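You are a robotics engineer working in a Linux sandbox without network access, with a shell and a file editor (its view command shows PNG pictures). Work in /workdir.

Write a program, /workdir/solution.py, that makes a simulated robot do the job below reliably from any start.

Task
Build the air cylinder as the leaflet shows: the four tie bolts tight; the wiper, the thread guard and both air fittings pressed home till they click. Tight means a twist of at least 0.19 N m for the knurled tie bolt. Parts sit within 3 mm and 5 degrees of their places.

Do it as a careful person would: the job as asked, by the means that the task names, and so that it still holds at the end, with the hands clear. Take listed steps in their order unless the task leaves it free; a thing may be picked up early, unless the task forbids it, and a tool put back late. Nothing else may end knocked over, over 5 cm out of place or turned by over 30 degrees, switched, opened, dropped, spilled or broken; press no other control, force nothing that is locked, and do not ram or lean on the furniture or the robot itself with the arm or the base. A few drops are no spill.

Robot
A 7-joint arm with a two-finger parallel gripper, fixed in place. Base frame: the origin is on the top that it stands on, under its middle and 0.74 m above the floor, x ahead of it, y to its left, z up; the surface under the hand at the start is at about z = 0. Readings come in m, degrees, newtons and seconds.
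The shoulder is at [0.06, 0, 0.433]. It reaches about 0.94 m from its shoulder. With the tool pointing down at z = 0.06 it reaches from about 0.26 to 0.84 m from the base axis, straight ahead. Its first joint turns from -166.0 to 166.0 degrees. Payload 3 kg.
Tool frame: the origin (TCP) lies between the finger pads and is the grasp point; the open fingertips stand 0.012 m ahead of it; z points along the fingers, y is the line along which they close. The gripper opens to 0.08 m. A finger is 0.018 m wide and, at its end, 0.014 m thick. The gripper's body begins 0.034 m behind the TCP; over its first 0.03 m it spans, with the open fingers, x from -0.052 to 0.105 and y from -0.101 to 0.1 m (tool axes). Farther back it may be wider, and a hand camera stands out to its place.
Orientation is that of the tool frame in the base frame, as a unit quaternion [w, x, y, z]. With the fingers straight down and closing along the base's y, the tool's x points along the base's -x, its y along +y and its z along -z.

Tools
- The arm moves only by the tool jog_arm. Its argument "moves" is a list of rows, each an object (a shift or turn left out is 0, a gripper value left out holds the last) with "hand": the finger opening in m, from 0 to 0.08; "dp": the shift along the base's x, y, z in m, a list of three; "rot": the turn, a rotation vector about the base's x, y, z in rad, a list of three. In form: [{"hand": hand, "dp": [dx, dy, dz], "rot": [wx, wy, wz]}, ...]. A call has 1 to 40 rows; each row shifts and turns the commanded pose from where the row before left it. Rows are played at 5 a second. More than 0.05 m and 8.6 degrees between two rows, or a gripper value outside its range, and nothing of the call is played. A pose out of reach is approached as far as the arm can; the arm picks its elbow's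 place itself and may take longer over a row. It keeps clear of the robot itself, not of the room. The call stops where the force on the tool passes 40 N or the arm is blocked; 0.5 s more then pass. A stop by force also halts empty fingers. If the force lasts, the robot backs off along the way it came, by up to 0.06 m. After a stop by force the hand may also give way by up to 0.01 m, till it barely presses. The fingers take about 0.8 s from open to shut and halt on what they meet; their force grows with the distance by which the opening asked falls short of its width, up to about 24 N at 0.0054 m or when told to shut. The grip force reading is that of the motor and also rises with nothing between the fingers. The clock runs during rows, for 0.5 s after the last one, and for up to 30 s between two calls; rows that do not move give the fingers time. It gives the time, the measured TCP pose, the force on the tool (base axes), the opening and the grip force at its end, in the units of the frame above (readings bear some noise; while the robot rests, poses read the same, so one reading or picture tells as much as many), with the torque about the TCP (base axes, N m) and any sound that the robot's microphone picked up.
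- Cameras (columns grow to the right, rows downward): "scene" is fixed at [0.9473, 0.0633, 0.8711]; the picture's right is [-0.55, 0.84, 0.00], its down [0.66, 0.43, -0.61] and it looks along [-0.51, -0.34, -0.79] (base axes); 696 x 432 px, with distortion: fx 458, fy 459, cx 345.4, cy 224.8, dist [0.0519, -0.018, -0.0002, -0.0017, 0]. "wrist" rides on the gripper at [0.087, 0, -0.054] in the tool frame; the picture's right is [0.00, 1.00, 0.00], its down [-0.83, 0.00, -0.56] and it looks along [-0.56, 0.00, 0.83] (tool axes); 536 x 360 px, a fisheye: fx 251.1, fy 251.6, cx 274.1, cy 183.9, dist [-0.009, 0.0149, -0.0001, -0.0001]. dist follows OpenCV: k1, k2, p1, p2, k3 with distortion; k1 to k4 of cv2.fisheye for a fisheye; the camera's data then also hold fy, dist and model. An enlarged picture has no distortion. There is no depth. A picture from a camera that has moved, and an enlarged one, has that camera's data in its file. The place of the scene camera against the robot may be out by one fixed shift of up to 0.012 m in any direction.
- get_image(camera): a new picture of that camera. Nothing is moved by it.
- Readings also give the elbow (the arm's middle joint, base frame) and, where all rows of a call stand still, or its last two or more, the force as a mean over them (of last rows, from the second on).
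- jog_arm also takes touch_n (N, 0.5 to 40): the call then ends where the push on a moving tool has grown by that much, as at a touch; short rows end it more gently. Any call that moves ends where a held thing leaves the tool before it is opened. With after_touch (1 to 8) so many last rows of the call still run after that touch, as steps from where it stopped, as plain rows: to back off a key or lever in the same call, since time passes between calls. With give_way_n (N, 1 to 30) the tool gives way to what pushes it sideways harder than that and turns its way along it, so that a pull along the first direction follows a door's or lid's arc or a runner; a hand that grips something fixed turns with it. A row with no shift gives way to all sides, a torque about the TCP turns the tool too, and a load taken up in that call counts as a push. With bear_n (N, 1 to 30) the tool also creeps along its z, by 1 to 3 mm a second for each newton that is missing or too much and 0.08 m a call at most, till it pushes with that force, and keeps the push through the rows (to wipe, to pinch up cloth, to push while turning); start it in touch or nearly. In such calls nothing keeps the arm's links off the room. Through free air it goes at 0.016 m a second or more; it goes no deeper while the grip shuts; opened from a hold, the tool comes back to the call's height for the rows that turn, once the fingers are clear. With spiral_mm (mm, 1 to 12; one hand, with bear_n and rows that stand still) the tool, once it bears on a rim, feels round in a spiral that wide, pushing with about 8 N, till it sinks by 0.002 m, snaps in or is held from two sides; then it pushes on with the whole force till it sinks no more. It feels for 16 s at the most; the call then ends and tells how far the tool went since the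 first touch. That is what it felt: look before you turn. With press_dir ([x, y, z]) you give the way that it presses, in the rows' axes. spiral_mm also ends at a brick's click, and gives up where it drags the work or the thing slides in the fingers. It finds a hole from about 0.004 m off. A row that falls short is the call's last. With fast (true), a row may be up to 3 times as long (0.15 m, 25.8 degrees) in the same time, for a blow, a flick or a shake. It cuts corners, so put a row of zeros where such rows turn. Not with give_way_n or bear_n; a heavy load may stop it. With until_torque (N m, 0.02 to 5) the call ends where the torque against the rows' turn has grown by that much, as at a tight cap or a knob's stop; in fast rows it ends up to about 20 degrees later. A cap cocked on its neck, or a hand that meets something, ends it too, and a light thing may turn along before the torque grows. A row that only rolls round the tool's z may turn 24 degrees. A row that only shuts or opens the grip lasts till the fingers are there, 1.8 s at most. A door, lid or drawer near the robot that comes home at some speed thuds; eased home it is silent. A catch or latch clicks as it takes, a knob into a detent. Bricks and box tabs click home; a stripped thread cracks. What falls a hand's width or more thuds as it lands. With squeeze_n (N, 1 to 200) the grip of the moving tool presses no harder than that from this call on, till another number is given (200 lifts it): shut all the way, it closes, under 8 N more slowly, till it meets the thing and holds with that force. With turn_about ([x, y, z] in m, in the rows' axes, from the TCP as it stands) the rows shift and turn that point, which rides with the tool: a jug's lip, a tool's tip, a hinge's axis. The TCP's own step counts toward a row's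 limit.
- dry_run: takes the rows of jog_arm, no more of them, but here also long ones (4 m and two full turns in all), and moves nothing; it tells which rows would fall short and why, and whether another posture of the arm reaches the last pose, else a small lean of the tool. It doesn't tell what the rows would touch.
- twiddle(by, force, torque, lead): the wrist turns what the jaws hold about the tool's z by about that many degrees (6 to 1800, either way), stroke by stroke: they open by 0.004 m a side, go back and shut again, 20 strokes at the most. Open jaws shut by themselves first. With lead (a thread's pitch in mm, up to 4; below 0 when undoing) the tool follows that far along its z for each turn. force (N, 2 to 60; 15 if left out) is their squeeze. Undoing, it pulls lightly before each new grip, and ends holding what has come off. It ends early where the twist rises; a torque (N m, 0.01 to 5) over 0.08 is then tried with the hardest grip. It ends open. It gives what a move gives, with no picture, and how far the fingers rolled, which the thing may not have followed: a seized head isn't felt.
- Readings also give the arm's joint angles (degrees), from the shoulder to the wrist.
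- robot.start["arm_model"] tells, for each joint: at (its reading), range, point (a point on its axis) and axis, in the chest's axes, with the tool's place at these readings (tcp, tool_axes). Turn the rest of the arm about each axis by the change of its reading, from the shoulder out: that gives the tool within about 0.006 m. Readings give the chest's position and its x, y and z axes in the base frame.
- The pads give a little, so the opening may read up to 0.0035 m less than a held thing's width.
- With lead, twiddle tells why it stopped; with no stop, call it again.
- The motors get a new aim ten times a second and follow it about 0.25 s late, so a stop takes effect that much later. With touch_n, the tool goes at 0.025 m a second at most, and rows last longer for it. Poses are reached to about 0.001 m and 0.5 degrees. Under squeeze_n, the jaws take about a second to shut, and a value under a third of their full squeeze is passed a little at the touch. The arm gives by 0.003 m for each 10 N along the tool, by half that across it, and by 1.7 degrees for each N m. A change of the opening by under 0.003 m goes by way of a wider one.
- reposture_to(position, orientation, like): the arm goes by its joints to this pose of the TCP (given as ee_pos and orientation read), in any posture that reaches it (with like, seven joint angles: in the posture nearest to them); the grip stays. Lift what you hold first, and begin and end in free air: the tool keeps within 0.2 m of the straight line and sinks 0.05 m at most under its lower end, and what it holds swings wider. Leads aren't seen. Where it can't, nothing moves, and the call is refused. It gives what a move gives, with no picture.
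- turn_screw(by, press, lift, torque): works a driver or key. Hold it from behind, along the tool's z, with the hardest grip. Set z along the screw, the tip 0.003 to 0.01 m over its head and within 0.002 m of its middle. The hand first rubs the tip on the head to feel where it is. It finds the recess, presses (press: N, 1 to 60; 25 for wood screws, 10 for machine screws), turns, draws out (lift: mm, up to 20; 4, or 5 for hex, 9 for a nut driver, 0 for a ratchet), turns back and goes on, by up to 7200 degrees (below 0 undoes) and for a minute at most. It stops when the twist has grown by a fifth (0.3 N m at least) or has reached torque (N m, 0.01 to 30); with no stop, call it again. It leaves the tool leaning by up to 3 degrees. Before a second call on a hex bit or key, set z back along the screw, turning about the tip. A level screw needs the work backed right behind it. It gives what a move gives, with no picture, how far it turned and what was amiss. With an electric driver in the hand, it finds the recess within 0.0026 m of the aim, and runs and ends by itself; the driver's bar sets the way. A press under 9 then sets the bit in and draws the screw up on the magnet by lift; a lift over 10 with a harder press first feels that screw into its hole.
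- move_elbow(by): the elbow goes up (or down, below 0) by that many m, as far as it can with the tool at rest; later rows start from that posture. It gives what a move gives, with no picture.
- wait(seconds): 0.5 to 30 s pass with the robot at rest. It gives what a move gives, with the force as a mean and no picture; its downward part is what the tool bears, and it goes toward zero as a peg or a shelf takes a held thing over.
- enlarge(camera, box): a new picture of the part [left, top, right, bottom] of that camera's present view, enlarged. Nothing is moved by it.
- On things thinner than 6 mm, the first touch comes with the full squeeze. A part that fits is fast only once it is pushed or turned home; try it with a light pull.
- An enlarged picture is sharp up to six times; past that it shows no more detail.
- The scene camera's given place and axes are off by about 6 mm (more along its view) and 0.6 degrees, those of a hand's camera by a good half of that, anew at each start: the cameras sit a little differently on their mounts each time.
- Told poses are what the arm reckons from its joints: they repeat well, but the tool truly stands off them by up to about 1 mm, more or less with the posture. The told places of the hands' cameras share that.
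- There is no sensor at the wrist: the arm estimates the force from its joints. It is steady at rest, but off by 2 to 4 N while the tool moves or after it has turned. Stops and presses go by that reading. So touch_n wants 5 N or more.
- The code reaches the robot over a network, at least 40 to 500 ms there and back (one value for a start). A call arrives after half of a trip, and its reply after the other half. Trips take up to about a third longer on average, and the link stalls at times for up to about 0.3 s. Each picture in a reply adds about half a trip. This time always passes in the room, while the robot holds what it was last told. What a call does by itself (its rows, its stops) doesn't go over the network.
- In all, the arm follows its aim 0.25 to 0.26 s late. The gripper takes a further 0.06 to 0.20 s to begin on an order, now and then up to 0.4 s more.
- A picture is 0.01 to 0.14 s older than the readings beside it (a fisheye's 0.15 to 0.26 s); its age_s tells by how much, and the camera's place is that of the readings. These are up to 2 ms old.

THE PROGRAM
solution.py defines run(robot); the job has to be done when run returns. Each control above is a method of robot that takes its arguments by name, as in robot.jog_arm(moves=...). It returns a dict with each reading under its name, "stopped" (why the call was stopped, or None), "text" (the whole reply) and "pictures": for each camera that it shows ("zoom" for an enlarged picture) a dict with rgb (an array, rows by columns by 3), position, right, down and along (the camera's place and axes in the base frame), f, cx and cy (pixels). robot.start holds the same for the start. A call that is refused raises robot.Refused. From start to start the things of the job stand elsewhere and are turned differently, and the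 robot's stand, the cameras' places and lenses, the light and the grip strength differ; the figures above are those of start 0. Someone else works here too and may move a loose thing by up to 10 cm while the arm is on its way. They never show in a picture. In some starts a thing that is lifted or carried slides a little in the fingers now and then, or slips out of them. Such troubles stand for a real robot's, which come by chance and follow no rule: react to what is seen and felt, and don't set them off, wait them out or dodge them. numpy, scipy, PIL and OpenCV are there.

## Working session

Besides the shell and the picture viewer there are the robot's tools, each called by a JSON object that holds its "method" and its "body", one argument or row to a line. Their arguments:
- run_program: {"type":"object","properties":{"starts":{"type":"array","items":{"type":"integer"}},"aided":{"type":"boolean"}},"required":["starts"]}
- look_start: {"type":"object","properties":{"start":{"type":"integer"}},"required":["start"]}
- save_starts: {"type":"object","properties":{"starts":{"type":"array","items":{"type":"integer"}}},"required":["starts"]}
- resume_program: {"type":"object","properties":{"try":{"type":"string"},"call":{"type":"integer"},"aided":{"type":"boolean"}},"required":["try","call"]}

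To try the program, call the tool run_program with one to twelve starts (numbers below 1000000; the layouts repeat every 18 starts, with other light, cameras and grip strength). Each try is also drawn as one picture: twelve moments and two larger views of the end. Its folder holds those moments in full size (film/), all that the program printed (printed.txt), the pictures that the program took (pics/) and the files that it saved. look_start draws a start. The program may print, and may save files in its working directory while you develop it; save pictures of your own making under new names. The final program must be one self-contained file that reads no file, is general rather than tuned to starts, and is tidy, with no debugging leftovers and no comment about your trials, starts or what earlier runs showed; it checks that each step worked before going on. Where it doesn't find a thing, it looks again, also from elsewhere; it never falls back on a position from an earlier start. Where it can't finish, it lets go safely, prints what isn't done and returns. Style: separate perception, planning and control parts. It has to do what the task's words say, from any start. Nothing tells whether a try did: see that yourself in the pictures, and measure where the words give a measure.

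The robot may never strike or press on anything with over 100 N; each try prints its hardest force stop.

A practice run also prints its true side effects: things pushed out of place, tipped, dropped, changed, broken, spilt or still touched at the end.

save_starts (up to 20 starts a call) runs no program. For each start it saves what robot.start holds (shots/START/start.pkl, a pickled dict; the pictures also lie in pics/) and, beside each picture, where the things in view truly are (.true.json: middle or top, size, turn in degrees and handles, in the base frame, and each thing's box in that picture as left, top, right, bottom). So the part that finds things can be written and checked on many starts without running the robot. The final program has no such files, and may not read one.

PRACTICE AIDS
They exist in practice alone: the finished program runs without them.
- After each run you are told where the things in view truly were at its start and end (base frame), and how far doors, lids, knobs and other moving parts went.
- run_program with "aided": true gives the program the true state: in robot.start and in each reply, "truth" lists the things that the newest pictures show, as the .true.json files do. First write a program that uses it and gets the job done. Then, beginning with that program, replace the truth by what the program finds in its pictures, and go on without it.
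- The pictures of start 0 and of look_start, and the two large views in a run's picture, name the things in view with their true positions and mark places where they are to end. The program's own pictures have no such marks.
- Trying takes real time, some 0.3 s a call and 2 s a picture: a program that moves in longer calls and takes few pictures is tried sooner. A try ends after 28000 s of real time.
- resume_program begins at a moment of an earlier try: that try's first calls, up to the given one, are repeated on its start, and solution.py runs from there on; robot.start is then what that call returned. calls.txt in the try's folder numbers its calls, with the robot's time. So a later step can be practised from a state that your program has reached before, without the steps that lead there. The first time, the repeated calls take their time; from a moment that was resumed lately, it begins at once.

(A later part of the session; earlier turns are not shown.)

```bash
cd /workdir; cat src/m_job.py
```

```text
# ======================================================================================
# The job
# ======================================================================================

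class Job(Handler):
    """The steps of the leaflet, each checked and, where it went wrong, tried again."""

    ATTEMPTS = 12
    TROUBLES = Setback, IndexError, ValueError, cv2.error  # a view with nothing usable in it is a setback too
    NUDGES = np.array([(0, 0, 0), (0, 0, 0), (1.2, 0, 0), (-1.2, 0, 0), (0, 1.2, 0), (0, -1.2, 0)]) * MM
    TIGHT, TORQUE = 0.19, 0.25
    STEADY_FOLD = 168  # with the elbow bent farther, the hand sways as it turns
    THREAD_IN_SIGHT = -35, 55  # the pitches of the hand at which its camera sees the tip of a bolt that it holds upright

    def __init__(self, robot):
        super().__init__(robot)
        self.tightened = False

    def seat_of(self, step, mate=None):
        mate = self.bench.thing(step.mate).pose if mate is None else mate
        return mate @ frame(turn("z", step.yaw), np.array(step.seat) * MM)

    def hover_of(self, step):
        """The height over its seat from which a part is lowered."""
        rod = self.bench.thing(ROD)
        if not rod.loose and step.seat[:2] == (0, 0):
            return rod.pose[2, 3] + ROD.shape.height + 0.014 - self.seat_of(step)[2, 3]
        return (step.gates[0] + step.headroom) * MM

    def hovers(self, step, thing, hold):
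        """Stances from which a part that is held like that can be lowered into its place."""
        if step.kind is BOLT and not self.THREAD_IN_SIGHT[0] < pitch_of(hold) < self.THREAD_IN_SIGHT[1]:
            return
        space = Space(self.arm.kinematics, self.bench.bodies(thing), step.width * MM + 0.006)
        lowest = (step.release + step.slack / 2) * MM
        for stance in placings(space, step.kind, raised(self.seat_of(step), lowest), hold, self.arm.joints):
            hover = space.beside(stance, (self.hover_of(step) - lowest) * UP)
            if hover and space.hand_gap(hover.pose) > min(space.hand_gap(stance.pose) - 0.5 * MM, 0):
                yield hover

    def sight_seat(self, step):
        """The seat as it appears from the arm's present posture."""
        mate = self.bench.thing(step.mate)
        view = self.look(mate.middle, mate.kind.shape.reach)
        if mate.kind is ROD:
            self.bench.keep_track(view, mate)
        freedom = freedom_of((0.001, 0.001, 0.0005), (0, 0, 0.5 if mate.kind.symmetry else 0))
        fit = refine([view], mate.kind.shape, mate.pose, freedom, self.bench.bodies(mate), windows=(4, 3, 2, 1.5, 1))
        dbg('mate', fit.support, fit.share, (fit.pose - mate.pose)[:3, 3] / MM, wrap(heading(fit.pose) - heading(mate.pose)))
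        if mate.kind is HEAD and fit.share > 0.5 and fit.support < 0.35:
            if self.bench.thing(BOLT).loose:
                mate.support, mate.loose, mate.astray = 0.0, True, True
            raise Setback("the head is no longer in its place")
        return self.seat_of(step, fit.pose if fit.support > FAIR_FIT else None)

    def pick_ups(self, step, thing, *without):
        """Stances just before a grasp of the part; first those with which it is best taken and put in."""
        space, emptied = (Space(self.arm.kinematics, self.bench.bodies(*without, *more), opening_for(step)) for more in ((), (thing,)))
        strains = {}

        def hold_of(grasp):
            return step.kind.handier(inverse(grasp.pose) @ thing.pose)

        def whole_strain(grasp):
            key = round(pitch_of(hold_of(grasp))), round(tool_yaw(grasp.pose)) * bool(step.kind.symmetry)
            if key not in strains:
                strains[key] = next((hover.strain for hover in self.hovers(step, thing, hold_of(grasp))), 5 * CONTORTED + 2 * key[0])
            return grasp.strain + effort(self.arm.joints, grasp.joints) / 2 + strains[key]

        clear = [grasp for grasp in grasps(emptied, step, thing.pose, self.arm.joints) if space.hand_gap(grasp.pose) > 0]
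        for grasp in sorted(clear, key=whole_strain):
            laden = Space(self.arm.kinematics, self.bench.bodies(thing, *without), step.width * MM, (step.kind.shape, hold_of(grasp)))
            before, after = standoff(space, emptied, thing, grasp), laden.beside(grasp, self.bench.lift_for(thing))
            if before and after and space.way_up(before, self.bench.floor()) and laden.way_up(after, self.bench.floor(thing)):
                yield before

    def pick_up(self, step, thing):
        """Picks the part up. Tells whether there was a way to."""
        self.ready_hand(step)
        way = self.set_out(self.space(), self.pick_ups(step, thing))
        if way:
            self.grip(step, thing, self.approach(step, thing, way))
        return bool(way)

    def fetch(self, step, thing):
        """Picks the part up, if need be with a makeshift grip; or else another one that stands in the way."""
        if not thing.support:
            self.seek(thing)
        grips = sorted(grips_for(step, thing.pose), key=lambda grip: self.grips_tried.count(grip) // 2)
        if any(self.pick_up(grip, thing) for grip in grips):
            return
        others = [(way, other) for way, other in zip(STEPS, self.bench.parts) if other.loose and other.support and other is not thing]
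        for way, other in sorted(others, key=lambda pair: norm(pair[1].middle - thing.middle) + pair[1].kind.sunk):
            if any(any(self.pick_ups(grip, thing, other)) for grip in grips[:2]) and self.pick_up(way, other):
                return
        if thing.support > CLEAR_FIT and (thing.astray or not thing.kind.level) and self.shove(thing):
            raise Setback("it first had to be pushed to where there is room")
        thing.support = 0.0
        raise Setback("it is out of the hand's reach")

    def insert(self, step, thing):
        """Lowers the held part into its place; where it catches, lifts it and aims anew, unless it is stuck fast."""
        arm, hover = self.arm, self.hover_of(step)
        for nudge in self.NUDGES:
            self.measure_hold()
            seat = self.sight_seat(step)
            if not thing.kind.symmetry:
                seat = frame(aligning(thing.pose[:3, 2], UP) @ thing.pose[:3, :3], seat[:3, 3])
            goal = shifted(seat @ inverse(self.hold), turn("z", tool_yaw(arm.aim)) @ nudge)
            arm.move(raised(goal, hover - 0.004), 0.05)
            if self.sink(step, goal):
                return
            dbg('CAUGHT')
            if arm.press(-0.008, 15) or arm.line(raised(goal, hover), 0.025, touch_n=15):
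                return
        raise Hindered("it did not go in")

    def sink(self, step, goal):
        """Lowers the hand toward goal. Tells whether the part got deep enough and, if it should, clicked."""
        arm, clicks, bottom = self.arm, self.arm.clicks, (step.release or -4) * MM
        enough = (step.gates[-1] - 3 if step.clicks else step.release + step.slack) * MM

        def is_deep():
            dbg('down', (arm.pose - goal)[:3, 3] / MM)
            return (arm.pose - goal)[2, 3] < enough or arm.clicks > clicks

        for _ in range(len(step.gates) + 1):
            arm.lower(raised(goal, bottom), np.array([*step.gates, step.release]) * MM - bottom)
            on_loose_head = step.kind is BOLT and (arm.pose - goal)[2, 3] > (step.gates[0] - 4) * MM
            if is_deep() or on_loose_head or arm.press(0.008, 13):
                break
        if not is_deep():
            return False
        for force in (12, 20, 30) if step.clicks else ():
            arm.press(0.012, force)
            dbg('pressed', force, (arm.pose - goal)[:3, 3] / MM, arm.clicks - clicks)
            if arm.clicks > clicks:
                arm.press(0.003, 10)
                dbg('home', (arm.pose - goal)[:3, 3] / MM)
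            if arm.clicks > clicks:
                return True
        return not step.clicks

    def inspect(self, step, thing, proud=0.0, reach=0.005):
        """Looks for a part on the axis of its seat, within reach of standing that proud; for the rod, which
        nothing guides, beside that axis. Returns how far it does stand proud, or None if it is not seen there."""
        seat, shape = self.seat_of(step), thing.kind.shape
        expected, top = raised(seat, proud), min(shape.height, 0.05)
        view = self.look(apply(expected, (*shape.middle[:2], shape.height - top / 2)), np.hypot(shape.radius, top / 2) + reach + 0.003)
        fit = self.bench.fit(view, thing, seat, 0.008) if step.kind is ROD else self.bench.fit_height(view, thing, expected, reach)
        dbg('seated', fit.support, fit.share, (fit.pose - seat)[:3, 3] / MM, fit.pose[2, 3] / MM, wrap(heading(fit.pose) - heading(seat)))
        vivid = thing.kind.colour in ("yellow", "green", "red", "blue")
        if fit.support < WEAK_FIT or fit.share < 0.25 or (vivid and not self.bench.has_colour(view, thing.kind, fit.pose)):
            return None
        thing.adopt(fit)
        return (fit.pose - seat)[2, 3]

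    def is_seated(self, step, thing):
        """Looks from where the hand is and, in doubt, from more sides."""
        seat = self.seat_of(step)
        self.inspect(step, thing)
        for yaws in (range(0, 180, 30), range(180, 360, 30)):
            if not thing.is_at(seat) and self.visit(apply(seat, thing.kind.shape.middle), 0.2, yaws=yaws):
                seat = self.sight_seat(step) if step.mate is ROD else seat
                self.inspect(step, thing, 0.008, 0.012)
        if not thing.is_at(seat):
            fit = self.pinpoint(thing, Fit(thing.pose if thing.support else raised(seat, 2 * MM)))
            if fit.support > max(FAIR_FIT, thing.support) and (fit.evidence > AMPLE_EVIDENCE or not is_lying(fit.pose)):
                thing.adopt(fit)
        return thing.is_at(seat)

    def tamp(self, step):
        """Pats a part that was dropped into the base's pocket with the fingertips, so that it falls flat."""
        arm, spot = self.arm, apply(self.bench.base.pose, (0, 0, BASE.shape.height + PAD[:, 2].max()))
        self.withdraw()
        arm.open_hand(2 * (step.kind.face[0] - 7) * MM)
        yaw, space = tool_yaw(arm.aim), self.space(self.bench.thing(step.kind))
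        for aside in (90, 0):
            poses = [(tool_pose(spot + 0.025 * UP, yaw + aside + half_turn), 0) for half_turn in (0, 180)]
            if self.go_to(space, best_stances(space, poses, arm.joints)):
                arm.lower(raised(arm.aim, -0.026), [0.001, 0.006])

    def fit_part(self, step, thing):
        """One attempt to bring a part into its place, unless it was lost over that place and has fallen in."""
        mate = self.bench.thing(step.mate)
        if mate.loose:
            if self.held not in (None, mate):
                self.set_down()
            self.fit_part(self.bench.step_of(mate), mate)
        seat = self.seat_of(step)
        lost_there = thing.astray and not (self.held or thing.support) and thing.is_over(seat)
        if not (lost_there and self.is_seated(step, thing)) or step.clicks:
            self.bring(step, thing)
            self.put_in(step, thing)
        thing.pose, thing.loose = at_height(thing.pose, seat[2, 3]), False

    def bring(self, step, thing):
        """Carries the part to over its place."""
        if not self.held:
            self.fetch(step, thing)
        if self.grip_used is not step:
            self.set_down()
            raise Setback("it, or a part in its way, first had to be moved")
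        if len(self.spoilt) % 3 == 2 or not self.go_to(self.space(), self.hovers(step, thing, self.hold)):
            self.set_down()
            raise Hindered("it needs a new grip")

    def put_in(self, step, thing):
        """Puts the part in, lets go, and makes sure that it has clicked or is seen to sit there."""
        clicks = self.arm.clicks
        with contextlib.suppress(Slipped):
            self.insert(step, thing)
        self.let_go()
        if step.clicks:
            if self.arm.clicks <= clicks:
                raise Setback("it has not clicked")
            thing.adopt(Fit(self.seat_of(step), CLEAR_FIT))
        elif not self.is_seated(step, thing):
            if step.kind not in (STOP, SEAL):
                raise Setback("it does not sit in its place")
            self.tamp(step)
            thing.support = 0.0
            raise Setback("it did not lie flat in its place")

    def reach_over(self, step, thing):
        """Brings the open hand to just above a part that is in its place."""
        self.ready_hand(step)
        space, without = self.space(), self.space(thing, fold=self.STEADY_FOLD)
        stances = grasps(without, step, thing.pose, self.arm.joints, pitches=[0])
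        if not self.go_to(space, filter(None, (standoff(space, without, thing, stance) for stance in stances))):
            raise Setback("it is out of the hand's reach")

    def centre_rod(self):
        """The barrel only goes over a piston that stands in the middle of the base."""
        arm, rod = self.arm, self.bench.thing(ROD)
        step = self.bench.step_of(rod)

        def offset():
            return (rod.pose - self.seat_of(step))[:3, 3] * (1, 1, 0)

        for _ in range(3):
            if norm(offset()) > 1.5 * MM:
                self.reach_over(step, rod)
                self.inspect(step, rod)
                arm.move(grasp_pose(step, rod.pose, tool_yaw(arm.aim), 0), touch_n=8)
                arm.open_hand(0.0)
                arm.line(shifted(arm.aim, 2 * MM * UP - offset()), 0.01)
                arm.press(0.004, 6)
                arm.open_hand(opening_for(step))
                self.inspect(step, rod)

    def turn_bolt(self, step, bolt, upto):
        """Turns a bolt on till it has run upto mm down its thread, or till it is tight.
        Returns how far it was turned, and the twist at which it stopped or else 0."""
        arm, turned, twist = self.arm, 0.0, 0.0
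        angle = (upto - bolt.run) / BOLT_PITCH * 360
        while twist == 0 and turned < angle - 10:
            self.reach_over(step, bolt)
            seat = self.sight_seat(step)
            arm.move(grasp_pose(step, raised(seat, -BOLT_SINK * bolt.run * MM), tool_yaw(arm.aim), 0), touch_n=8)
            rolled, twist = arm.screw(min(angle - turned, 1800), self.TORQUE)
            turned, bolt.run = turned + max(rolled, 30), min(bolt.run + rolled / 360 * BOLT_PITCH, BOLT_TRAVEL)
            bolt.pose = raised(seat, -BOLT_SINK * bolt.run * MM)
            dbg('turned', rolled, bolt.run, twist)
            arm.unwind()
            arm.move(at_height(arm.aim, self.CLEAR_HEIGHT + 0.015))
        if twist is None:
            raise Hindered("the hand was stopped while turning it")
        return turned, twist

    def tighten(self):
        """Brings two opposite bolts down together, so that the head stays level, then the other two;
        and since each bolt eases its neighbours, goes round till none of them gives any more."""
        bolts = [(step, thing) for step, thing in zip(STEPS, self.bench.parts) if step.kind is BOLT]
        for (step, bolt), short in zip(bolts, (0.3, 0.1)):
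            self.persist("running a tie bolt down", self.turn_bolt, step, bolt, BOLT_TRAVEL - short)
        for _ in range(4):
            if max(self.persist("tightening a tie bolt", self.tighten_bolt, step, bolt) for step, bolt in bolts) < 60:
                break
        self.tightened = True

    def tighten_bolt(self, step, bolt):
        """A bolt is tight when it takes the twist and has come all the way down. Returns how far it was turned."""
        turned, twist = self.turn_bolt(step, bolt, 2 * BOLT_TRAVEL)
        proud = self.inspect(step, bolt, -BOLT_TRAVEL * MM / 2)
        if proud is not None:
            bolt.run = np.clip(-proud / MM / BOLT_SINK, 0, BOLT_TRAVEL)
        if twist < self.TIGHT or bolt.run < BOLT_TRAVEL - 2:
            raise Hindered("it is not tight yet")
        return turned

    def prepare(self):
        self.find_base()
        self.calibrate()
        self.find_leaflet()
        for view in self.overviews():
            self.bench.notice(view, 0.8)

    def persist(self, name, action, *arguments):
        """Repeats an action till it goes through without a setback."""
        self.spoilt = []
        for attempt in range(1, self.ATTEMPTS + 1):
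            try:
                return action(*arguments)
            except self.TROUBLES as setback:
                dbg('SETBACK', setback)
                print(f"{name}: {setback}")
                if isinstance(setback, Hindered):
                    self.spoilt.append(self.target)
                if self.held and not self.arm.gripped:
                    self.let_go()
                self.bench.settle()
                if attempt == self.ATTEMPTS:
                    raise

    def do(self, index):
        step, thing = STEPS[index], self.bench.parts[index]
        if step.kind is BARREL:
            self.persist("centring the piston rod", self.centre_rod)
        if step.kind is BUSH:
            self.tighten()
            dbg('=====', 'bush proper')
        self.persist(thing.kind.name, self.fit_part, step, thing)

    def stand_clear(self):
        """Puts down whatever is still held, and takes the hand away."""
        if self.held:
            self.set_down()
        self.withdraw()

    def run(self):
        done = 0
        try:
            self.persist("looking round", self.prepare)
            while done < len(STEPS):
                self.do(done)
                done += 1
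            print("The cylinder is built.")
        except self.TROUBLES:
            left = [step.kind.name for step in STEPS[done:]]
            print("Not fitted:", ", ".join(left) + ("; the tie bolts are not all tight." if not self.tightened else "."))
        with contextlib.suppress(*self.TROUBLES):
            self.persist("standing clear", self.stand_clear)


def run(robot):
    Job(robot).run()
```

```bash
cd /workdir; cat src/f_bench.py src/l_handler.py
```

```text
HUES = {"red": (-15, 10), "orange": (10, 23), "bronze": (23, 34), "yellow": (34, 65), "green": (100, 170),
        "blue": (190, 230), "wood": (12, 45)}
SHADES = {"black": (0, 0.8), "grey": (0.6, 9), "white": (1.15, 9)}
CLEAR_FIT, FAIR_FIT, WEAK_FIT = 0.6, 0.45, 0.4
AMPLE_EVIDENCE = 100


@dataclass(eq=False)
class Thing:
    kind: Kind
    pose: np.ndarray = None
    support: float = 0.0  # how well it was seen there; 0 when it has since been missed
    loose: bool = True
    astray: bool = False  # whether it may lie otherwise than it was laid out
    run: float = 0.0  # how far (mm) a bolt has been turned down its thread

    @property
    def body(self):
        return self.kind.shape, self.pose

    @property
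    def middle(self):
        return apply(self.pose, self.kind.shape.middle)

    def is_over(self, pose):
        return self.pose is not None and norm((self.middle - pose[:3, 3])[:2]) < 0.05

    def is_at(self, pose):
        """Whether it has been seen to stand at that pose."""
        if not self.support:
            return False
        ends = np.outer((0, self.kind.shape.height), UP)
        askew = self.kind.symmetry and abs(wrap(heading(self.pose) - heading(pose))) > 1.8
        return not askew and np.abs(apply(self.pose, ends) - apply(pose, ends)).max() < 2.5 * MM and tilt(self.pose) < 4

    def adopt(self, fit):
        reverse = self.kind.reversible and tilt(fit.pose) > 135
        self.pose, self.support = self.kind.shape.flipped(fit.pose) if reverse else fit.pose, fit.support


class Bench:
    """What is known of the things on the bench, and how views add to it."""

    def __init__(self):
        self.base, self.fixture, self.leaflet, self.wall = (Thing(kind, loose=False) for kind in (BASE, FIXTURE, LEAFLET, WALL))
        self.parts = [Thing(step.kind) for step in STEPS]
        self.things = [Thing(STAND, np.eye(4), loose=False), self.base, self.fixture, self.leaflet, self.wall,
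                       Thing(BLOCK), *self.parts, Thing(SEAL_REST)]
        self.table_colour = np.ones(3)

    def thing(self, kind):
        return next(thing for thing in self.things if thing.kind is kind)

    def step_of(self, part):
        return STEPS[self.parts.index(part)]

    def bodies(self, *without):
        return [thing.body for thing in self.things if thing.pose is not None and thing not in without]

    def floor(self, *without):
        """The height above which no loose thing is met, wherever it may have been put."""
        tops = [thing.kind.level + thing.kind.shape.height for thing in self.things if thing.loose and thing not in without]
        return max(tops) + 0.025

    def settle(self):
        """Things that have gone astray and are not yet found are taken to have fallen straight down."""
        for thing in self.parts:
            if thing.astray and not thing.support and thing.pose is not None:
                thing.pose = raised(thing.pose, -apply(thing.pose, thing.kind.shape.cloud)[:, 2].min())

    def set_base(self, pose):
        self.base.pose = self.fixture.pose = pose
        self.set_leaflet(pose @ frame(turn("y", LEAFLET_LEAN), (-0.2, 0, 0)))

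    def set_leaflet(self, pose):
        """The leaflet stands before a wall, so the arm stays on this side of it."""
        self.leaflet.pose = pose
        behind = apply(inverse(self.base.pose), pose[:3, 3])[0] - 0.21
        self.wall.pose = self.base.pose @ frame(None, (behind, 0, 0))

    def is_like(self, kind, colours):
        """Which of the colours, as the camera saw them, go with that kind."""
        hue, saturation, value = cv2.cvtColor(np.float32([colours / self.table_colour]), cv2.COLOR_RGB2HSV)[0].T
        if kind.colour in HUES:
            low, high = HUES[kind.colour]
            return (saturation > 0.22) & ((hue - low) % 360 <= high - low)
        low, high = SHADES[kind.colour]
        return (saturation * np.minimum(value, 1) < 0.2) & (low <= value) & (value <= high)

    def has_colour(self, view, kind, pose):
        around = np.linspace(0, 2 * np.pi, 24, endpoint=False)
        radius, height = kind.face
        points = np.c_[radius * np.cos(around), radius * np.sin(around), height + 0 * around] * MM
        return self.is_like(kind, np.median(view.colours(apply(pose, points)), axis=0, keepdims=True))[0]

    def shows_colour(self, view, kind, pose):
        """Whether enough of that kind's colour is seen at a pose of any tilt."""
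        return self.is_like(kind, view.colours(apply(pose, kind.shape.cloud))).mean() > 0.12

    def has_room(self, thing, pose):
        """Whether a thing at that pose would lie mostly outside all others whose places are known."""
        known = [other.body for other in self.things if other is not thing and (other.support or not other.loose)]
        return all(shape.contains(apply(inverse(at) @ pose, thing.kind.shape.filling) / MM).mean() < 0.45 for shape, at in known)

    def fit(self, view, thing, pose, reach=0.0):
        """The thing's pose near the given one, standing on the same level."""
        kind, others = thing.kind, self.bodies(thing)
        if reach:
            pose = slide(view, kind.shape, pose, reach, blockers=others).pose
        lean = 0.15 if kind is BOLT else 0
        freedom = freedom_of((0.004, 0.004, 0.0004), (lean, lean, 2 if kind.symmetry or thing.astray else 0))
        return refine([view], kind.shape, pose, freedom, others, (0, 0, kind.face[1] * MM), (3, 2, 1.5, 1))

    def fit_height(self, view, thing, pose, reach):
        """The thing's pose within reach above or below the given one; failing that, turned about its axis."""
        shape, others, axes = thing.kind.shape, self.bodies(thing), np.array([UP, view.tool[:3, 1] * MM / reach])
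        guess = slide(view, shape, pose, reach, axes, others)
        if thing.kind.symmetry and guess.support < FAIR_FIT:
            guess = best_supported(slide(view, shape, pose @ frame(turn("z", yaw)), reach, axes, others) for yaw in range(0, 360, 2))
        freedom = freedom_of((0.0002, 0.0002, 0.003), (0, 0, 1 if thing.kind.symmetry else 0))
        return refine([view], shape, guess.pose, freedom, others, prior=frame(guess.pose[:3, :3], pose[:3, 3]))

    def fit_aslant(self, view, thing, pose):
        """The thing's pose as one view shows it, if it is near the given one but leans."""
        leans = [frame(turn("z", yaw) @ turn("y", lean) @ turn("z", -yaw)) for lean in (10, 20, 30) for yaw in range(0, 360, 20)]
        axes, others = view.pose[:3, :2].T, self.bodies(thing)
        return best_supported(slide(view, thing.kind.shape, pose @ lean, 0.01, axes, others) for lean in leans)

    def keep_track(self, view, thing):
        """Notes where a thing that stands free may have been nudged to."""
        fit = self.fit(view, thing, thing.pose, 0.008)
        if fit.support > CLEAR_FIT:
            thing.pose = at_height(fit.pose, thing.pose[2, 3])

    def find_base(self, view):
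        self.table_colour = np.median(view.rgb[::4, ::4].reshape(-1, 3), axis=0)
        fits = [fit_base(view, pose) for pose in Overhead(view).search(BASE, 3)]
        fits = [fit for fit in fits if fit.support * fit.share > CLEAR_FIT]
        fits = [fit for fit in fits if slide(view, FIXTURE.shape, fit.pose, 0.003, blockers=[(BASE.shape, fit.pose)]).support > FAIR_FIT]
        if not fits:
            return False
        best = max(fits, key=lambda fit: fit.support * fit.share)
        self.set_base(frame(turn("z", heading(best.pose)), (*best.pose[:2, 3], 0.0)))
        return True

    def find_leaflet(self, view):
        guess = self.leaflet.pose
        poses = [nudged(guess, (*guess[:3, 1] * aside, 0, 0, np.radians(yaw))) for aside in (-0.09, 0.09) for yaw in range(-10, 11)]
        best = best_supported(slide(view, LEAFLET.shape, pose, 0.09) for pose in poses)
        best = refine([view], LEAFLET.shape, best.pose, freedom_of((0.01, 0.01, 0.003), (1, 1, 2)), windows=(6, 4, 3, 2, 1))
        if best.support > FAIR_FIT:
            self.set_leaflet(best.pose)
        return best.support > FAIR_FIT

    def notice(self, view, content=CLEAR_FIT):
        """Checks the loose things that a wide view should show, and searches it for those that are
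        not known as well as content."""
        loose = [thing for thing in self.things if thing.loose]
        for thing in loose:
            if thing.support and view.covers(view.project(thing.middle), 20):
                fit = self.fit(view, thing, thing.pose, 0.004)
                if fit.share > 0.7 and fit.support < 0.38:
                    thing.support = 0.0
        upright = [thing for thing in loose if not thing.astray]
        wanted = dict.fromkeys(thing.kind for thing in upright if thing.support < content)
        overhead = Overhead(view) if wanted else None
        for kind in wanted:
            alike = [thing for thing in upright if thing.kind is kind]
            for pose in overhead.search(kind, 4 + 2 * len(alike)):
                if self.has_colour(view, kind, pose):
                    self.consider(view, alike, pose)

    def consider(self, view, alike, pose):
        """Takes the pose for one of several like things, if it is better founded than what is known."""
        def is_there(other):
            return other.pose is not None and norm((other.pose - pose)[:3, 3]) < max(other.kind.face[0] + 5, 20) * MM

        thing = min(alike, key=lambda other: (not is_there(other), other.support))
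        fit = self.fit(view, thing, pose)
        support = fit.support * min(fit.share / 0.75, 1.0)
        rivals = [other.support if other.loose else 1.0 for other in (self.base, *self.parts) if is_there(other)]
        if support > max(thing.support + 0.08 * (not is_there(thing)), FAIR_FIT, *rivals):
            thing.pose, thing.support = at_height(fit.pose, pose[2, 3]), support

    def search_astray(self, view, thing):
        """Fits of a thing that may lie any way up, on other things too, or be back in its holder; the best first."""
        kind, head, fits = thing.kind, self.thing(HEAD), []
        known = [other for other in (self.leaflet, *self.parts) if other is not thing and (other.support or not other.loose)]
        overhead = Overhead(view, [other.body for other in known])
        layers = [(overhead, 0.004), (overhead, 0.038)] + ([] if head.loose else [(Overhead(view), head.pose[2, 3] + 0.026)])
        rests = [rest for rest in kind.shape.rests if not (kind.reversible and tilt(rest) > 135)]
        for rest, (layer, level) in itertools.product(rests, layers):
            below_eye = level + apply(rest, kind.shape.cloud)[:, 2].max() < view.eye[2] - 0.03
            for pose in layer.search_resting(kind, raised(rest, level), 6) if below_eye else ():
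                middle = apply(pose, kind.shape.middle)
                rise = self.ground_level(middle) - level
                pose = shifted(pose, (view.eye - middle) * rise / (view.eye - middle)[2])
                if abs(rise) < 0.012 and self.shows_colour(view, kind, pose):
                    fits.append(self.fit(view, thing, pose, 0.002))
        if kind.level:
            fits += [self.fit(view, thing, pose) for pose in overhead.search(kind, 4) if self.has_colour(view, kind, pose)]
        return sorted((fit for fit in fits if fit.support > WEAK_FIT and fit.share > 0.4), key=lambda fit: -fit.evidence)

    def ground_level(self, point):
        """The height of the surface that a thing would lie on there; one that is far above it does not count."""
        head = self.thing(HEAD)
        for thing in ([] if head.loose else [head]) + [self.thing(BLOCK), self.base, self.fixture]:
            if thing.pose is not None:
                slab, (x, y, z) = thing.kind.shape.solids[0], apply(inverse(thing.pose), point) / MM
                if slab.area.contains(x, y) and z > slab.bottom - 20:
                    return thing.pose[2, 3] + slab.top * MM
        return 0.0

    def lift_for(self, thing):
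        """The shift that takes a part off the ground, or out of the hole in which it stands."""
        if not thing.kind.sunk or tilt(thing.pose) > 15:
            return 0.008 * UP
        rim = max(self.ground_level(apply(thing.pose, thing.kind.shape.height * UP)), BLOCK.shape.height)
        return (0.008 + max(rim - thing.pose[2, 3], 0)) * (thing.pose[:3, 2] if thing.astray else UP)


def triangulate(views, shape, pose, others):
    """The pose in all six freedoms, from two views, of a shape that the first one shows at pose."""
    sight = unit(apply(pose, shape.middle) - views[0].eye)
    axis = unit(np.cross(sight, pose[:3, 2]))
    poses = [nudged(pose, np.r_[0, 0, 0, axis * np.radians(angle)], shape.middle) for angle in range(-20, 21, 4)]
    guess = best_supported(slide(views[-1], shape, pose, 0.02, sight[None], others) for pose in poses)
    freedom = freedom_of((0.004, 0.004, 0.004), (4, 4, 4))

    def best_of(*starts):
        fits = (refine(views, shape, start, freedom, others, shape.middle, (6, 4, 3, 2, 1.5, 1)) for start in starts)
        return max(fits, key=lambda fit: fit.evidence)

    pose = best_of(pose, guess.pose).pose
    return best_of(pose, shape.flipped(pose))


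def fit_base(view, pose):
    freedom = freedom_of((0.01, 0.01, 0.01), (1, 1, 2))
    return refine([view], BASE.shape, pose, freedom, pivot=(0, 0, BASE.shape.height), windows=(5, 4, 3, 2, 1.5, 1, 1))


def fit_held(view, shape, hold, others, swivel, play=1.0):
    """The pose of a held shape that was at hold in the tool's frame, and may since have turned between the
    pads by up to swivel and slid between them: downward, and sideways by play times as much."""
    pose, across = view.tool @ hold, view.tool[:3, 1]
    pivot, axes = apply(inverse(hold), PAD_MIDDLE), np.c_[play * unit(np.cross(across, UP)), across, UP]
    freedom = np.c_[freedom_of((0.002, 0.0005, 0.002), axes=axes), freedom_of(angle=(0.7, 3, 1), axes=view.tool[:3, :3])]

    def fit_at(angle, reach):
        guess = nudged(pose, np.r_[0, 0, 0, np.radians(angle) * across], pivot)
        guess = slide(view, shape, guess, reach, axes.T[[0, 2]], others).pose
        return refine([view], shape, guess, freedom, others, pivot, (8, 5, 3, 2, 1.5, 1))

    def merit(fit):
        return fit.support - 6 * norm(apply(fit.pose, pivot) - apply(pose, pivot))

    fits = [refine([view], shape, pose, freedom / 4, others, pivot), fit_at(0, 0.003)]
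    for angle in sorted(range(-swivel, swivel + 1, 6), key=abs):
        fits.append(fit_at(angle, 0.006 if angle else 0.009))
        if swivel < 45 and max(fits, key=merit).support > CLEAR_FIT:
            return max(fits, key=merit)
    most = max(fit.evidence for fit in fits)
    return max((fit for fit in fits if fit.evidence >= most - 0.4 * abs(most)), key=merit)


def fit_held_bolt(view, shape, hold, others, swivel):
    """A bolt is too slim to show how far off it is, so it is taken to slide only downward."""
    for angle in (swivel, 0):
        fit = fit_held(view, shape, hold, others, angle, play=0.03)
< truncated lines 271-280 >
...turns the corrected pose, or None."""
    across, knob = view.tool[:3, 1], apply(inverse(pose) @ view.tool, PAD_MIDDLE) * UP
    facing, (radius, height) = heading(inverse(pose) @ view.tool), BOLT_THREAD
    arc = np.array([turn("z", facing + aside) @ (radius, 0, height) for aside in range(-40, 41, 10)]) * MM
    poses = [nudged(pose, np.r_[0, 0, 0, angle * across], knob) for angle in np.radians(np.arange(-15, 20, 0.05))]
    red = view.sample(view.rgb, view.project([apply(leant, arc) for leant in poses]))[..., 0].mean(1)
    rise = 12 * ndimage.gaussian_filter1d(np.log(red + 10), 4, order=1)
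    steps = np.flatnonzero((rise > 0.14) & (rise == ndimage.maximum_filter1d(rise, 41)))
    return poses[steps[0]] if len(steps) else None


def favouring(items, test):
    """First the items that pass the test, then the others."""
    others = []
    for item in items:
        if test(item):
            yield item
        else:
            others.append(item)
    yield from others


def has_moved(before, after):
    return after is not None and (before is None or norm(after[:3, 3] - before[:3, 3]) > 0.012)


class Handler:
    """Travelling, looking, gripping and letting go."""

    CLEAR_HEIGHT = 0.205
    SCANT = 0.04, 0.006  # the least height and air of a route

    def __init__(self, robot):
        self.arm, self.camera, self.bench = Arm(robot), Camera(robot), Bench()
        self.held, self.hold = None, None
        self.grip_used, self.grips_tried = None, []
        self.target, self.spoilt = self.arm.pose, []

    def space(self, *without, **options):
        load = (self.held.kind.shape, self.hold) if self.held else None
        return Space(self.arm.kinematics, self.bench.bodies(self.held, *without), self.arm.opening, load, **options)

    def is_unspoilt(self, stance):
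        """Whether the stance differs from all those with which something has gone wrong."""
        return all(norm((stance.pose - pose)[:3, 3]) > 0.04 or angle_between(stance.pose, pose) > 22 for pose in self.spoilt)

    def set_out(self, space, stances, floor=None):
        """Goes to the top of the way down to the first stance that has a route; returns that way."""
        drawn_up = space.kinematics.upright(self.arm.joints)
        if not space.route(self.arm.stance, [Stance(space.kinematics.forward(drawn_up)[0], drawn_up)], *self.SCANT):
            self.withdraw()
            self.arm.line(raised(self.arm.aim, 0.06), touch_n=10)
        goals, again = itertools.tee(itertools.islice(favouring(stances, self.is_unspoilt), 12))
        route = (space.route(self.arm.stance, goals, floor or self.bench.floor(self.held), Space.FREE_AIR)
                 or space.route(self.arm.stance, again, *self.SCANT))
        if route is None:
            return None
        up, vias, down = route
        self.rise(space, up)
        self.target = down[-1].pose
        for joints in vias:
            self.arm.swing_to(joints)
        self.arm.swing(down[0])
        return down

    def follow(self, way):
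        for stance in (way or ())[1:]:
            self.arm.move(stance.pose)
        return bool(way)

    def rise(self, space, way):
        """Follows a way up. Where the arm gets in its own way, the hand is first taken to where it has more room."""
        try:
            return self.follow(way)
        except Hindered:
            here, point = self.arm.stance, self.arm.pose[:3, 3]
            step = np.copysign(0.06, Space.EASY_REACH - space.kinematics.distance(point))
            aside = shifted(here.pose, step * turn("z", space.kinematics.bearing(point))[:, 0])
            if space.gap(here) > 0.01 and space.line_is_clear(here, Stance(aside, here.joints)):
                self.arm.line(aside, touch_n=10)
            raise

    def go_to(self, space, stances, floor=None):
        return self.follow(self.set_out(space, stances, floor))

    def withdraw(self):
        """Lifts the hand above all parts."""
        space = self.space()
        if not self.rise(space, space.way_up(self.arm.stance, self.CLEAR_HEIGHT)):
            self.arm.line(self.arm.aim @ frame(None, (0, 0, -0.04)), touch_n=10)

    def ready_hand(self, step):
        if abs(self.arm.opening - opening_for(step)) > 2 * MM:
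            self.withdraw()
            self.arm.open_hand(opening_for(step))

    def look(self, point, radius):
        self.arm.rest()
        view = self.camera.take(self.arm.pose, self.arm.opening, point, radius)
        if self.held:
            self.held.pose = view.tool @ self.hold
        return view

    def visit(self, point, distance, floor=None, **options):
        space, floor = self.space(), floor or self.bench.floor()
        return self.go_to(space, space.viewpoints(self.camera.mount, point, distance, floor, self.arm.joints, **options), floor)

    def find_base(self):
        """Looks down from where the hand is, and then round about."""
        above = at_height(self.arm.pose, 0.42)
        self.arm.line(above)
        bearing = self.arm.kinematics.bearing(above[:3, 3])
        for yaw, pitch in ((0, -15), (0, 10), (90, 10), (180, 10), (-90, 10)):
            stance = self.space().stance(tool_pose(above[:3, 3], bearing + yaw, pitch))
            if stance:
                self.arm.swing(stance)
                if self.bench.find_base(self.look(apply(stance.pose, (-0.07, 0, 0.4)), 0.32)):
                    return
        raise Setback("the base was not found")

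    def calibrate(self):
        """Learns the camera's mount and the base's pose from views of the base from all sides."""
        base, sightings = self.bench.base, []
        bearing = self.arm.kinematics.bearing(base.middle)
        for yaw, distance in ((-90, 0.24), (0, 0.24), (90, 0.24), (180, 0.24), (135, 0.34), (-45, 0.34),
                              (45, 0.28), (150, 0.28), (-70, 0.28)):
            if self.visit(base.middle, distance, yaws=[bearing + yaw]):
                view = self.look(base.middle, 0.085)
                guess = best_supported(slide(view, BASE.shape, raised(base.pose, z * MM), 0.018) for z in (-6, -2, 2, 6))
                fit = fit_base(view, guess.pose)
                if fit.support > 0.5:
                    sightings.append((view, fit.pose))
            if len(sightings) == 6:
                break
        if len(sightings) < 3:
            raise Setback("the base was not seen clearly enough to calibrate the camera")
        pose, spread = self.camera.calibrate(sightings)
        dbg('calibrated', len(sightings), spread / MM, pose[:3, 3] / MM, heading(pose))
        self.bench.set_base(pose)
        if spread > MM:
            raise Setback("the views of the base disagree")

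    def find_leaflet(self):
        for yaw in (180, 160, 200):
            middle = self.bench.leaflet.middle
            if self.visit(middle, 0.42, 0.28, yaws=[heading(self.bench.base.pose) + yaw]):
                if self.bench.find_leaflet(self.look(middle, 0.35)):
                    return

    def overviews(self):
        """Yields wide views that cover the bench between them."""
        kinematics = self.arm.kinematics
        for x, y in ((-0.09, 0), (-0.09, 0.32), (0.16, 0.32), (0.16, 0), (0.16, -0.32), (-0.09, -0.32)):
            point = apply(self.bench.base.pose, (x, y, 0))
            point += max(0.27 - kinematics.distance(point), 0) * turn("z", kinematics.bearing(point))[:, 0]
            if self.visit(point, 0.5, 0.25):
                yield self.look(point, 0.26)

    def views_round(self, point, distance, radius, blockers=()):
        """Yields views of a point from two sides."""
        yaws = np.arange(0, 360, 30)
        for _ in range(2):
            if any(self.visit(point, distance + more, yaws=yaws, blockers=blockers) for more in (0, 0.07, 0.14, 0.21)):
                yaws = tool_yaw(self.arm.aim) + np.arange(90, 271, 30)
                yield self.look(point, radius)

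    def seek(self, thing):
        """Looks for a thing round where it last was, and then all over the bench."""
        nearby = self.views_round(thing.middle * (1, 1, 0.5), 0.36, 0.17) if thing.pose is not None else ()
        best = Fit(None)
        for view in itertools.chain(nearby, self.overviews()):
            self.bench.notice(view)
            if thing.support:
                return
            for fit in self.bench.search_astray(view, thing)[:1] if thing.astray else ():
                dbg('candidate', fit.support, fit.evidence, tilt(fit.pose))
                best = max(best, self.pinpoint(thing, fit, view), key=lambda fit: fit.evidence)
            if best.evidence > AMPLE_EVIDENCE and best.support > FAIR_FIT:
                break
        if best.support < FAIR_FIT:
            thing.astray = True
            raise Setback("it was not found")
        thing.adopt(best)

    def pinpoint(self, thing, guess, *wide):
        """Makes out from close by whether a thing that is astray lies where it is guessed to, and how."""
        shape, others = thing.kind.shape, self.bench.bodies(thing)
        views = [*self.views_round(apply(guess.pose, shape.middle), 0.24, shape.reach + 0.03, others), *wide][:2]
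        fits = [triangulate(pair, shape, fit.pose, others) for pair in itertools.permutations(views) if pair
                for fit in (guess, self.bench.fit_aslant(pair[0], thing, guess.pose), *self.bench.search_astray(pair[0], thing)[:2])]
        dbg('pinpoint', guess.pose[:3, 3] / MM, [(round(tilt(fit.pose)), round(float(fit.support), 2), round(fit.evidence)) for fit in fits])
        fits = [fit for fit in fits if fit.share > 0.25 and self.bench.has_room(thing, fit.pose)
                and any(self.bench.shows_colour(view, thing.kind, fit.pose) for view in views)]
        return max(fits, key=lambda fit: fit.evidence, default=Fit(None))

    def approach(self, step, thing, way):
        """Looks whether anything has been moved, and then follows the way down to close before
        the thing. Returns the pose at which to grip."""
        before = [part.pose for part in self.bench.parts]
        self.bench.notice(self.look(thing.middle, 0.2))
        if not thing.support or any(has_moved(pose, part.pose) for pose, part in zip(before, self.bench.parts)):
            raise Setback("something has been moved")
        self.follow(way)
        fit = self.bench.fit(self.look(thing.middle, thing.kind.shape.reach + 0.008), thing, thing.pose, 0.005)
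        dbg('close look', fit.support, (fit.pose - thing.pose)[:3, 3] / MM, tilt(fit.pose), 'pitch', tool_pitch(self.arm.aim))
        if fit.support < WEAK_FIT:
            thing.support = 0.0
            self.spoilt.append(self.target)
            raise Setback("it is not where it was seen")
        aim = self.arm.aim
        planned, grasp = (grasp_pose(step, pose, tool_yaw(aim), tool_pitch(aim)) for pose in (thing.pose, fit.pose))
        thing.pose = fit.pose
        self.arm.move(shifted(grasp, 0.8 * (aim - planned)[:3, 3]))
        return grasp

    def grip(self, step, thing, grasp):
        """Grips the thing and lifts it free. Beside one that is astray, the fingertips may meet what it lies on."""
        arm, back = self.arm, unit((self.arm.aim - grasp)[:3, 3])
        thing.support = 0.0
        self.grips_tried.append(step)
        stopped = arm.line(grasp, touch_n=8)
        if stopped and thing.astray:
            stopped = arm.line(shifted(arm.aim, 1.5 * MM * back))
        arm.expect(grasp, stopped)
        arm.shut_hand()
        if not -4.5 < arm.opening / MM - step.width < 1.5:
            arm.open_hand(opening_for(step))
            raise Setback("the fingers did not close on it")
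        hold = inverse(arm.pose) @ (skewed(step, thing.pose) if abs(step.skew) < 45 else thing.pose)
        hold[1, 3] -= apply(hold, np.r_[step.centre, np.mean(step.grip)] * MM)[1]
        self.held, self.hold = thing, thing.kind.handier(hold)
        self.grip_used, self.grips_tried = step, []
        arm.move(shifted(arm.aim, self.bench.lift_for(thing)), 0.06)
        if (arm.aim - arm.pose)[2, 3] > 5 * MM:
            arm.line(arm.pose)
            self.let_go()
            raise Hindered("it does not come free")
        if thing.astray:
            self.withdraw()
            self.measure_hold()

    def measure_hold(self):
        """Looks how the part sits between the fingers; one that was not picked up upright may swing far round."""
        shape, swivel = self.held.kind.shape, 96 if self.held.astray else 18
        view = self.look(apply(self.arm.pose @ self.hold, shape.middle), shape.reach * (1 + swivel / 180))
        fit = (fit_held_bolt if self.held.kind is BOLT else fit_held)(view, shape, self.hold, self.bench.bodies(self.held), swivel)
        dbg('hold', fit.support, *([(inverse(view.tool) @ fit.pose - self.hold)[:3, 3] / MM, pitch_of(inverse(view.tool) @ fit.pose)] if fit.pose is not None else ['NO THREAD']))
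        if fit.support > WEAK_FIT:
            self.hold, self.held.pose = inverse(view.tool) @ fit.pose, fit.pose

    def let_go(self):
        """Opens the fingers, and notes that the part has yet to be seen again."""
        self.arm.open_hand(np.clip(self.arm.opening + 0.007, 0.02, 0.08))
        self.held.pose, self.held.support, self.held.astray = self.arm.pose @ self.hold, 0.0, True
        self.held = None

    def shove(self, thing):
        """Pushes or drags a thing to where there is more room. Tells whether there was a way to."""
        arm, hover = self.arm, 0.03
        self.withdraw()
        arm.open_hand(0.0)
        shift, stances = shoves(self.space(thing), thing, arm.joints, hover)
        if not self.go_to(self.space(), stances):
            return False
        thing.pose, thing.support, thing.astray = shifted(thing.pose, shift), 0.0, True
        goal = raised(arm.aim, -hover)
        on_top = self.space().lowest(goal) > apply(thing.pose, thing.kind.shape.cloud)[:, 2].max() - 2 * MM
        arm.lower(goal, [0.0])
        if on_top:
            arm.press(0.005, 6)
            arm.line(raised(arm.aim, -MM))
        arm.line(shifted(arm.aim, shift), 0.015, touch_n=15)
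        return True

    def set_down(self):
        """Puts the held part down on a free patch of the table."""
        space = self.space()
        spot = free_spot(space, self.bench.base.pose, self.arm.pose[:3, 3])
        stances = set_downs(space, self.bench.step_of(self.held), self.hold, spot, self.arm.joints)
        if not self.go_to(space, filter(None, (space.beside(low, 0.015 * UP) for low in stances))):
            raise Setback("there is no way to put it down")
        self.arm.lower(raised(self.arm.aim, -0.018), [0.003])
        dbg('set down', spot / MM, 'pitch', tool_pitch(self.arm.pose), tilt(self.arm.pose @ self.hold))
        thing, known = self.held, not self.held.astray
        self.let_go()
        if known and tilt(thing.pose) < 5 and not thing.kind.level:
            thing.pose = frame(turn("z", heading(thing.pose)), thing.pose[:3, 3] * (1, 1, 0))
            thing.support, thing.astray = FAIR_FIT, False
```

```bash
cd /workdir; sed -n 195,300p runs/032_start230/calls.txt | cut -c1-200; ls runs/032_start230/pics | grep png | tr '\n' ' '
```

```text
195 347.5 s jog_arm
196 350.5 s jog_arm
197 353.4 s reposture_to
198 354.9 s jog_arm
199 356.2 s reposture_to
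200 357.3 s wait
201 357.4 s enlarge
202 389.2 s reposture_to
203 390.4 s wait
204 390.5 s enlarge
205 393.7 s reposture_to
206 394.8 s wait
207 394.9 s enlarge
208 426.0 s jog_arm
209 427.2 s jog_arm
210 433.9 s reposture_to
211 435.1 s wait
212 435.2 s enlarge
213 436.8 s jog_arm
214 436.9 s enlarge
215 438.1 s jog_arm
216 440.0 s jog_arm
217 441.4 s jog_arm
218 442.5 s jog_arm
219 445.2 s jog_arm
220 445.3 s enlarge
221 454.4 s reposture_to
222 455.4 s jog_arm
223 455.6 s enlarge
224 459.3 s enlarge
225 460.5 s jog_arm
226 466.4 s jog_arm
227 467.6 s jog_arm
228 467.7 s enlarge
229 469.3 s jog_arm
230 470.4 s jog_arm
231 477.5 s reposture_to
232 478.7 s wait
233 478.8 s enlarge
234 480.2 s jog_arm
235 480.3 s enlarge
236 481.4 s jog_arm
237 483.4 s jog_arm
238 484.6 s jog_arm
239 486.2 s jog_arm
240 488.6 s jog_arm
241 490.4 s reposture_to
242 491.7 s jog_arm
243 491.8 s enlarge
244 492.3 s enlarge
245 493.8 s jog_arm
246 501.8 s jog_arm
247 503.0 s jog_arm
248 503.1 s enlarge
249 504.6 s jog_arm
250 506.5 s reposture_to
251 507.6 s wait
252 507.7 s enlarge
253 510.9 s reposture_to
254 512.1 s wait
255 512.2 s enlarge
256 513.8 s reposture_to
257 515.0 s wait
258 515.1 s enlarge
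259 518.0 s reposture_to
260 519.1 s wait
261 519.3 s enlarge
262 541.3 s jog_arm
263 548.9 s reposture_to
264 550.0 s wait
265 550.1 s enlarge
266 550.4 s enlarge
267 551.6 s jog_arm
268 553.5 s jog_arm
269 554.9 s jog_arm
270 556.1 s jog_arm
271 558.4 s jog_arm
272 558.5 s enlarge
273 561.4 s reposture_to
274 563.1 s jog_arm
275 563.2 s enlarge
276 564.7 s enlarge
277 565.9 s jog_arm
278 568.3 s jog_arm
279 571.0 s jog_arm
280 572.6 s jog_arm
281 572.7 s enlarge
282 574.3 s enlarge
283 575.5 s jog_arm
284 577.9 s jog_arm
285 580.6 s jog_arm
286 582.2 s jog_arm
287 582.3 s enlarge
288 583.9 s enlarge
289 589.1 s jog_arm
290 592.3 s reposture_to
291 595.4 s jog_arm
292 597.5 s jog_arm
293 598.7 s jog_arm
294 598.8 s enlarge
295 601.0 s jog_arm
296 603.7 s reposture_to
297 604.8 s wait
298 604.9 s enlarge
299 614.9 s reposture_to
300 616.0 s wait
000_scene.png 000_wrist.png 004_zoom.png 008_zoom.png 012_zoom.png 015_zoom.png 019_zoom.png 023_zoom.png 027_zoom.png 032_zoom.png 036_zoom.png 040_zoom.png 044_zoom.png 048_zoom.png 052_zoom.png 056_zoom.png 062_zoom.png 064_zoom.png 074_zoom.png 075_zoom.png 080_zoom.png 086_zoom.png 088_zoom.png 097_zoom.png 098_zoom.png 103_zoom.png 110_zoom.png 112_zoom.png 121_zoom.png 122_zoom.png 126_zoom.png 132_zoom.png 135_zoom.png 144_zoom.png 145_zoom.png 149_zoom.png 155_zoom.png 157_zoom.png 166_zoom.png 167_zoom.png 171_zoom.png 177_zoom.png 179_zoom.png 188_zoom.png 189_zoom.png 193_zoom.png 199_zoom.png 201_zoom.png 209_zoom.png 210_zoom.png 215_zoom.png 222_zoom.png 224_zoom.png 235_zoom.png 239_zoom.png 242_zoom.png 248_zoom.png 250_zoom.png 256_zoom.png 260_zoom.png 261_zoom.png 265_zoom.png 271_zoom.png 273_zoom.png 281_zoom.png 282_zoom.png 286_zoom.png 291_zoom.png 294_zoom.png 297_zoom.png 300_zoom.png 305_zoom.png 306_zoom.png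 312_zoom.png 315_zoom.png 316_zoom.png 322_zoom.png 323_zoom.png 328_zoom.png 329_zoom.png 335_zoom.png 340_zoom.png 343_zoom.png 346_zoom.png 352_zoom.png 354_zoom.png 360_zoom.png 363_zoom.png 364_zoom.png 371_zoom.png 372_zoom.png 378_zoom.png 379_zoom.png 386_zoom.png 387_zoom.png 393_zoom.png 394_zoom.png 401_zoom.png 402_zoom.png 411_zoom.png 412_zoom.png 419_zoom.png 420_zoom.png 426_zoom.png 427_zoom.png 434_zoom.png 435_zoom.png 441_zoom.png 442_zoom.png 449_zoom.png 450_zoom.png 464_zoom.png 468_zoom.png 471_zoom.png 476_zoom.png 478_zoom.png 484_zoom.png 494_zoom.png 497_zoom.png 500_zoom.png 505_zoom.png 507_zoom.png 517_zoom.png 521_zoom.png 524_zoom.png 529_zoom.png 531_zoom.png 540_zoom.png 543_zoom.png 546_zoom.png 552_zoom.png 554_zoom.png 560_zoom.png 566_zoom.png 569_zoom.png 572_zoom.png 575_zoom.png 579_zoom.png 582_zoom.png 587_zoom.png 589_zoom.png 595_zoom.png 603_zoom.png 607_zoom.png 610_zoom.png 615_zoom.png 617_zoom.png 623_zoom.png 631_zoom.png 634_zoom.png 638_zoom.png 643_zoom.png 645_zoom.png 651_zoom.png 655_zoom.png 656_zoom.png 662_zoom.png 663_zoom.png 670_zoom.png 671_zoom.png 677_zoom.png 678_zoom.png 684_zoom.png 685_zoom.png 691_zoom.png 692_zoom.png 
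```

```bash
cd /workdir; cat > dev/mont.py <<'E'
import sys
from PIL import Image, ImageDraw
run=sys.argv[1]; ns=[int(a) for a in sys.argv[3:]]
W=4; S=420
im=Image.new('RGB',(W*S,S*((len(ns)+W-1)//W)))
for i,n in enumerate(ns):
    p=Image.open(f'/workdir/runs/{run}/pics/{n:03d}_zoom.png').convert('RGB'); p.thumbnail((S,S))
    ImageDraw.Draw(p).text((4,4),str(n),fill=(255,0,0)); im.paste(p,((i%W)*S,(i//W)*S))
im.save(sys.argv[2])
E
python3 dev/mont.py 032_start230 /tmp/m230a.png 260 261 265 281 282 286 291 294 297 300 306 312 315 316 322 323
```

```text
(no output)
```

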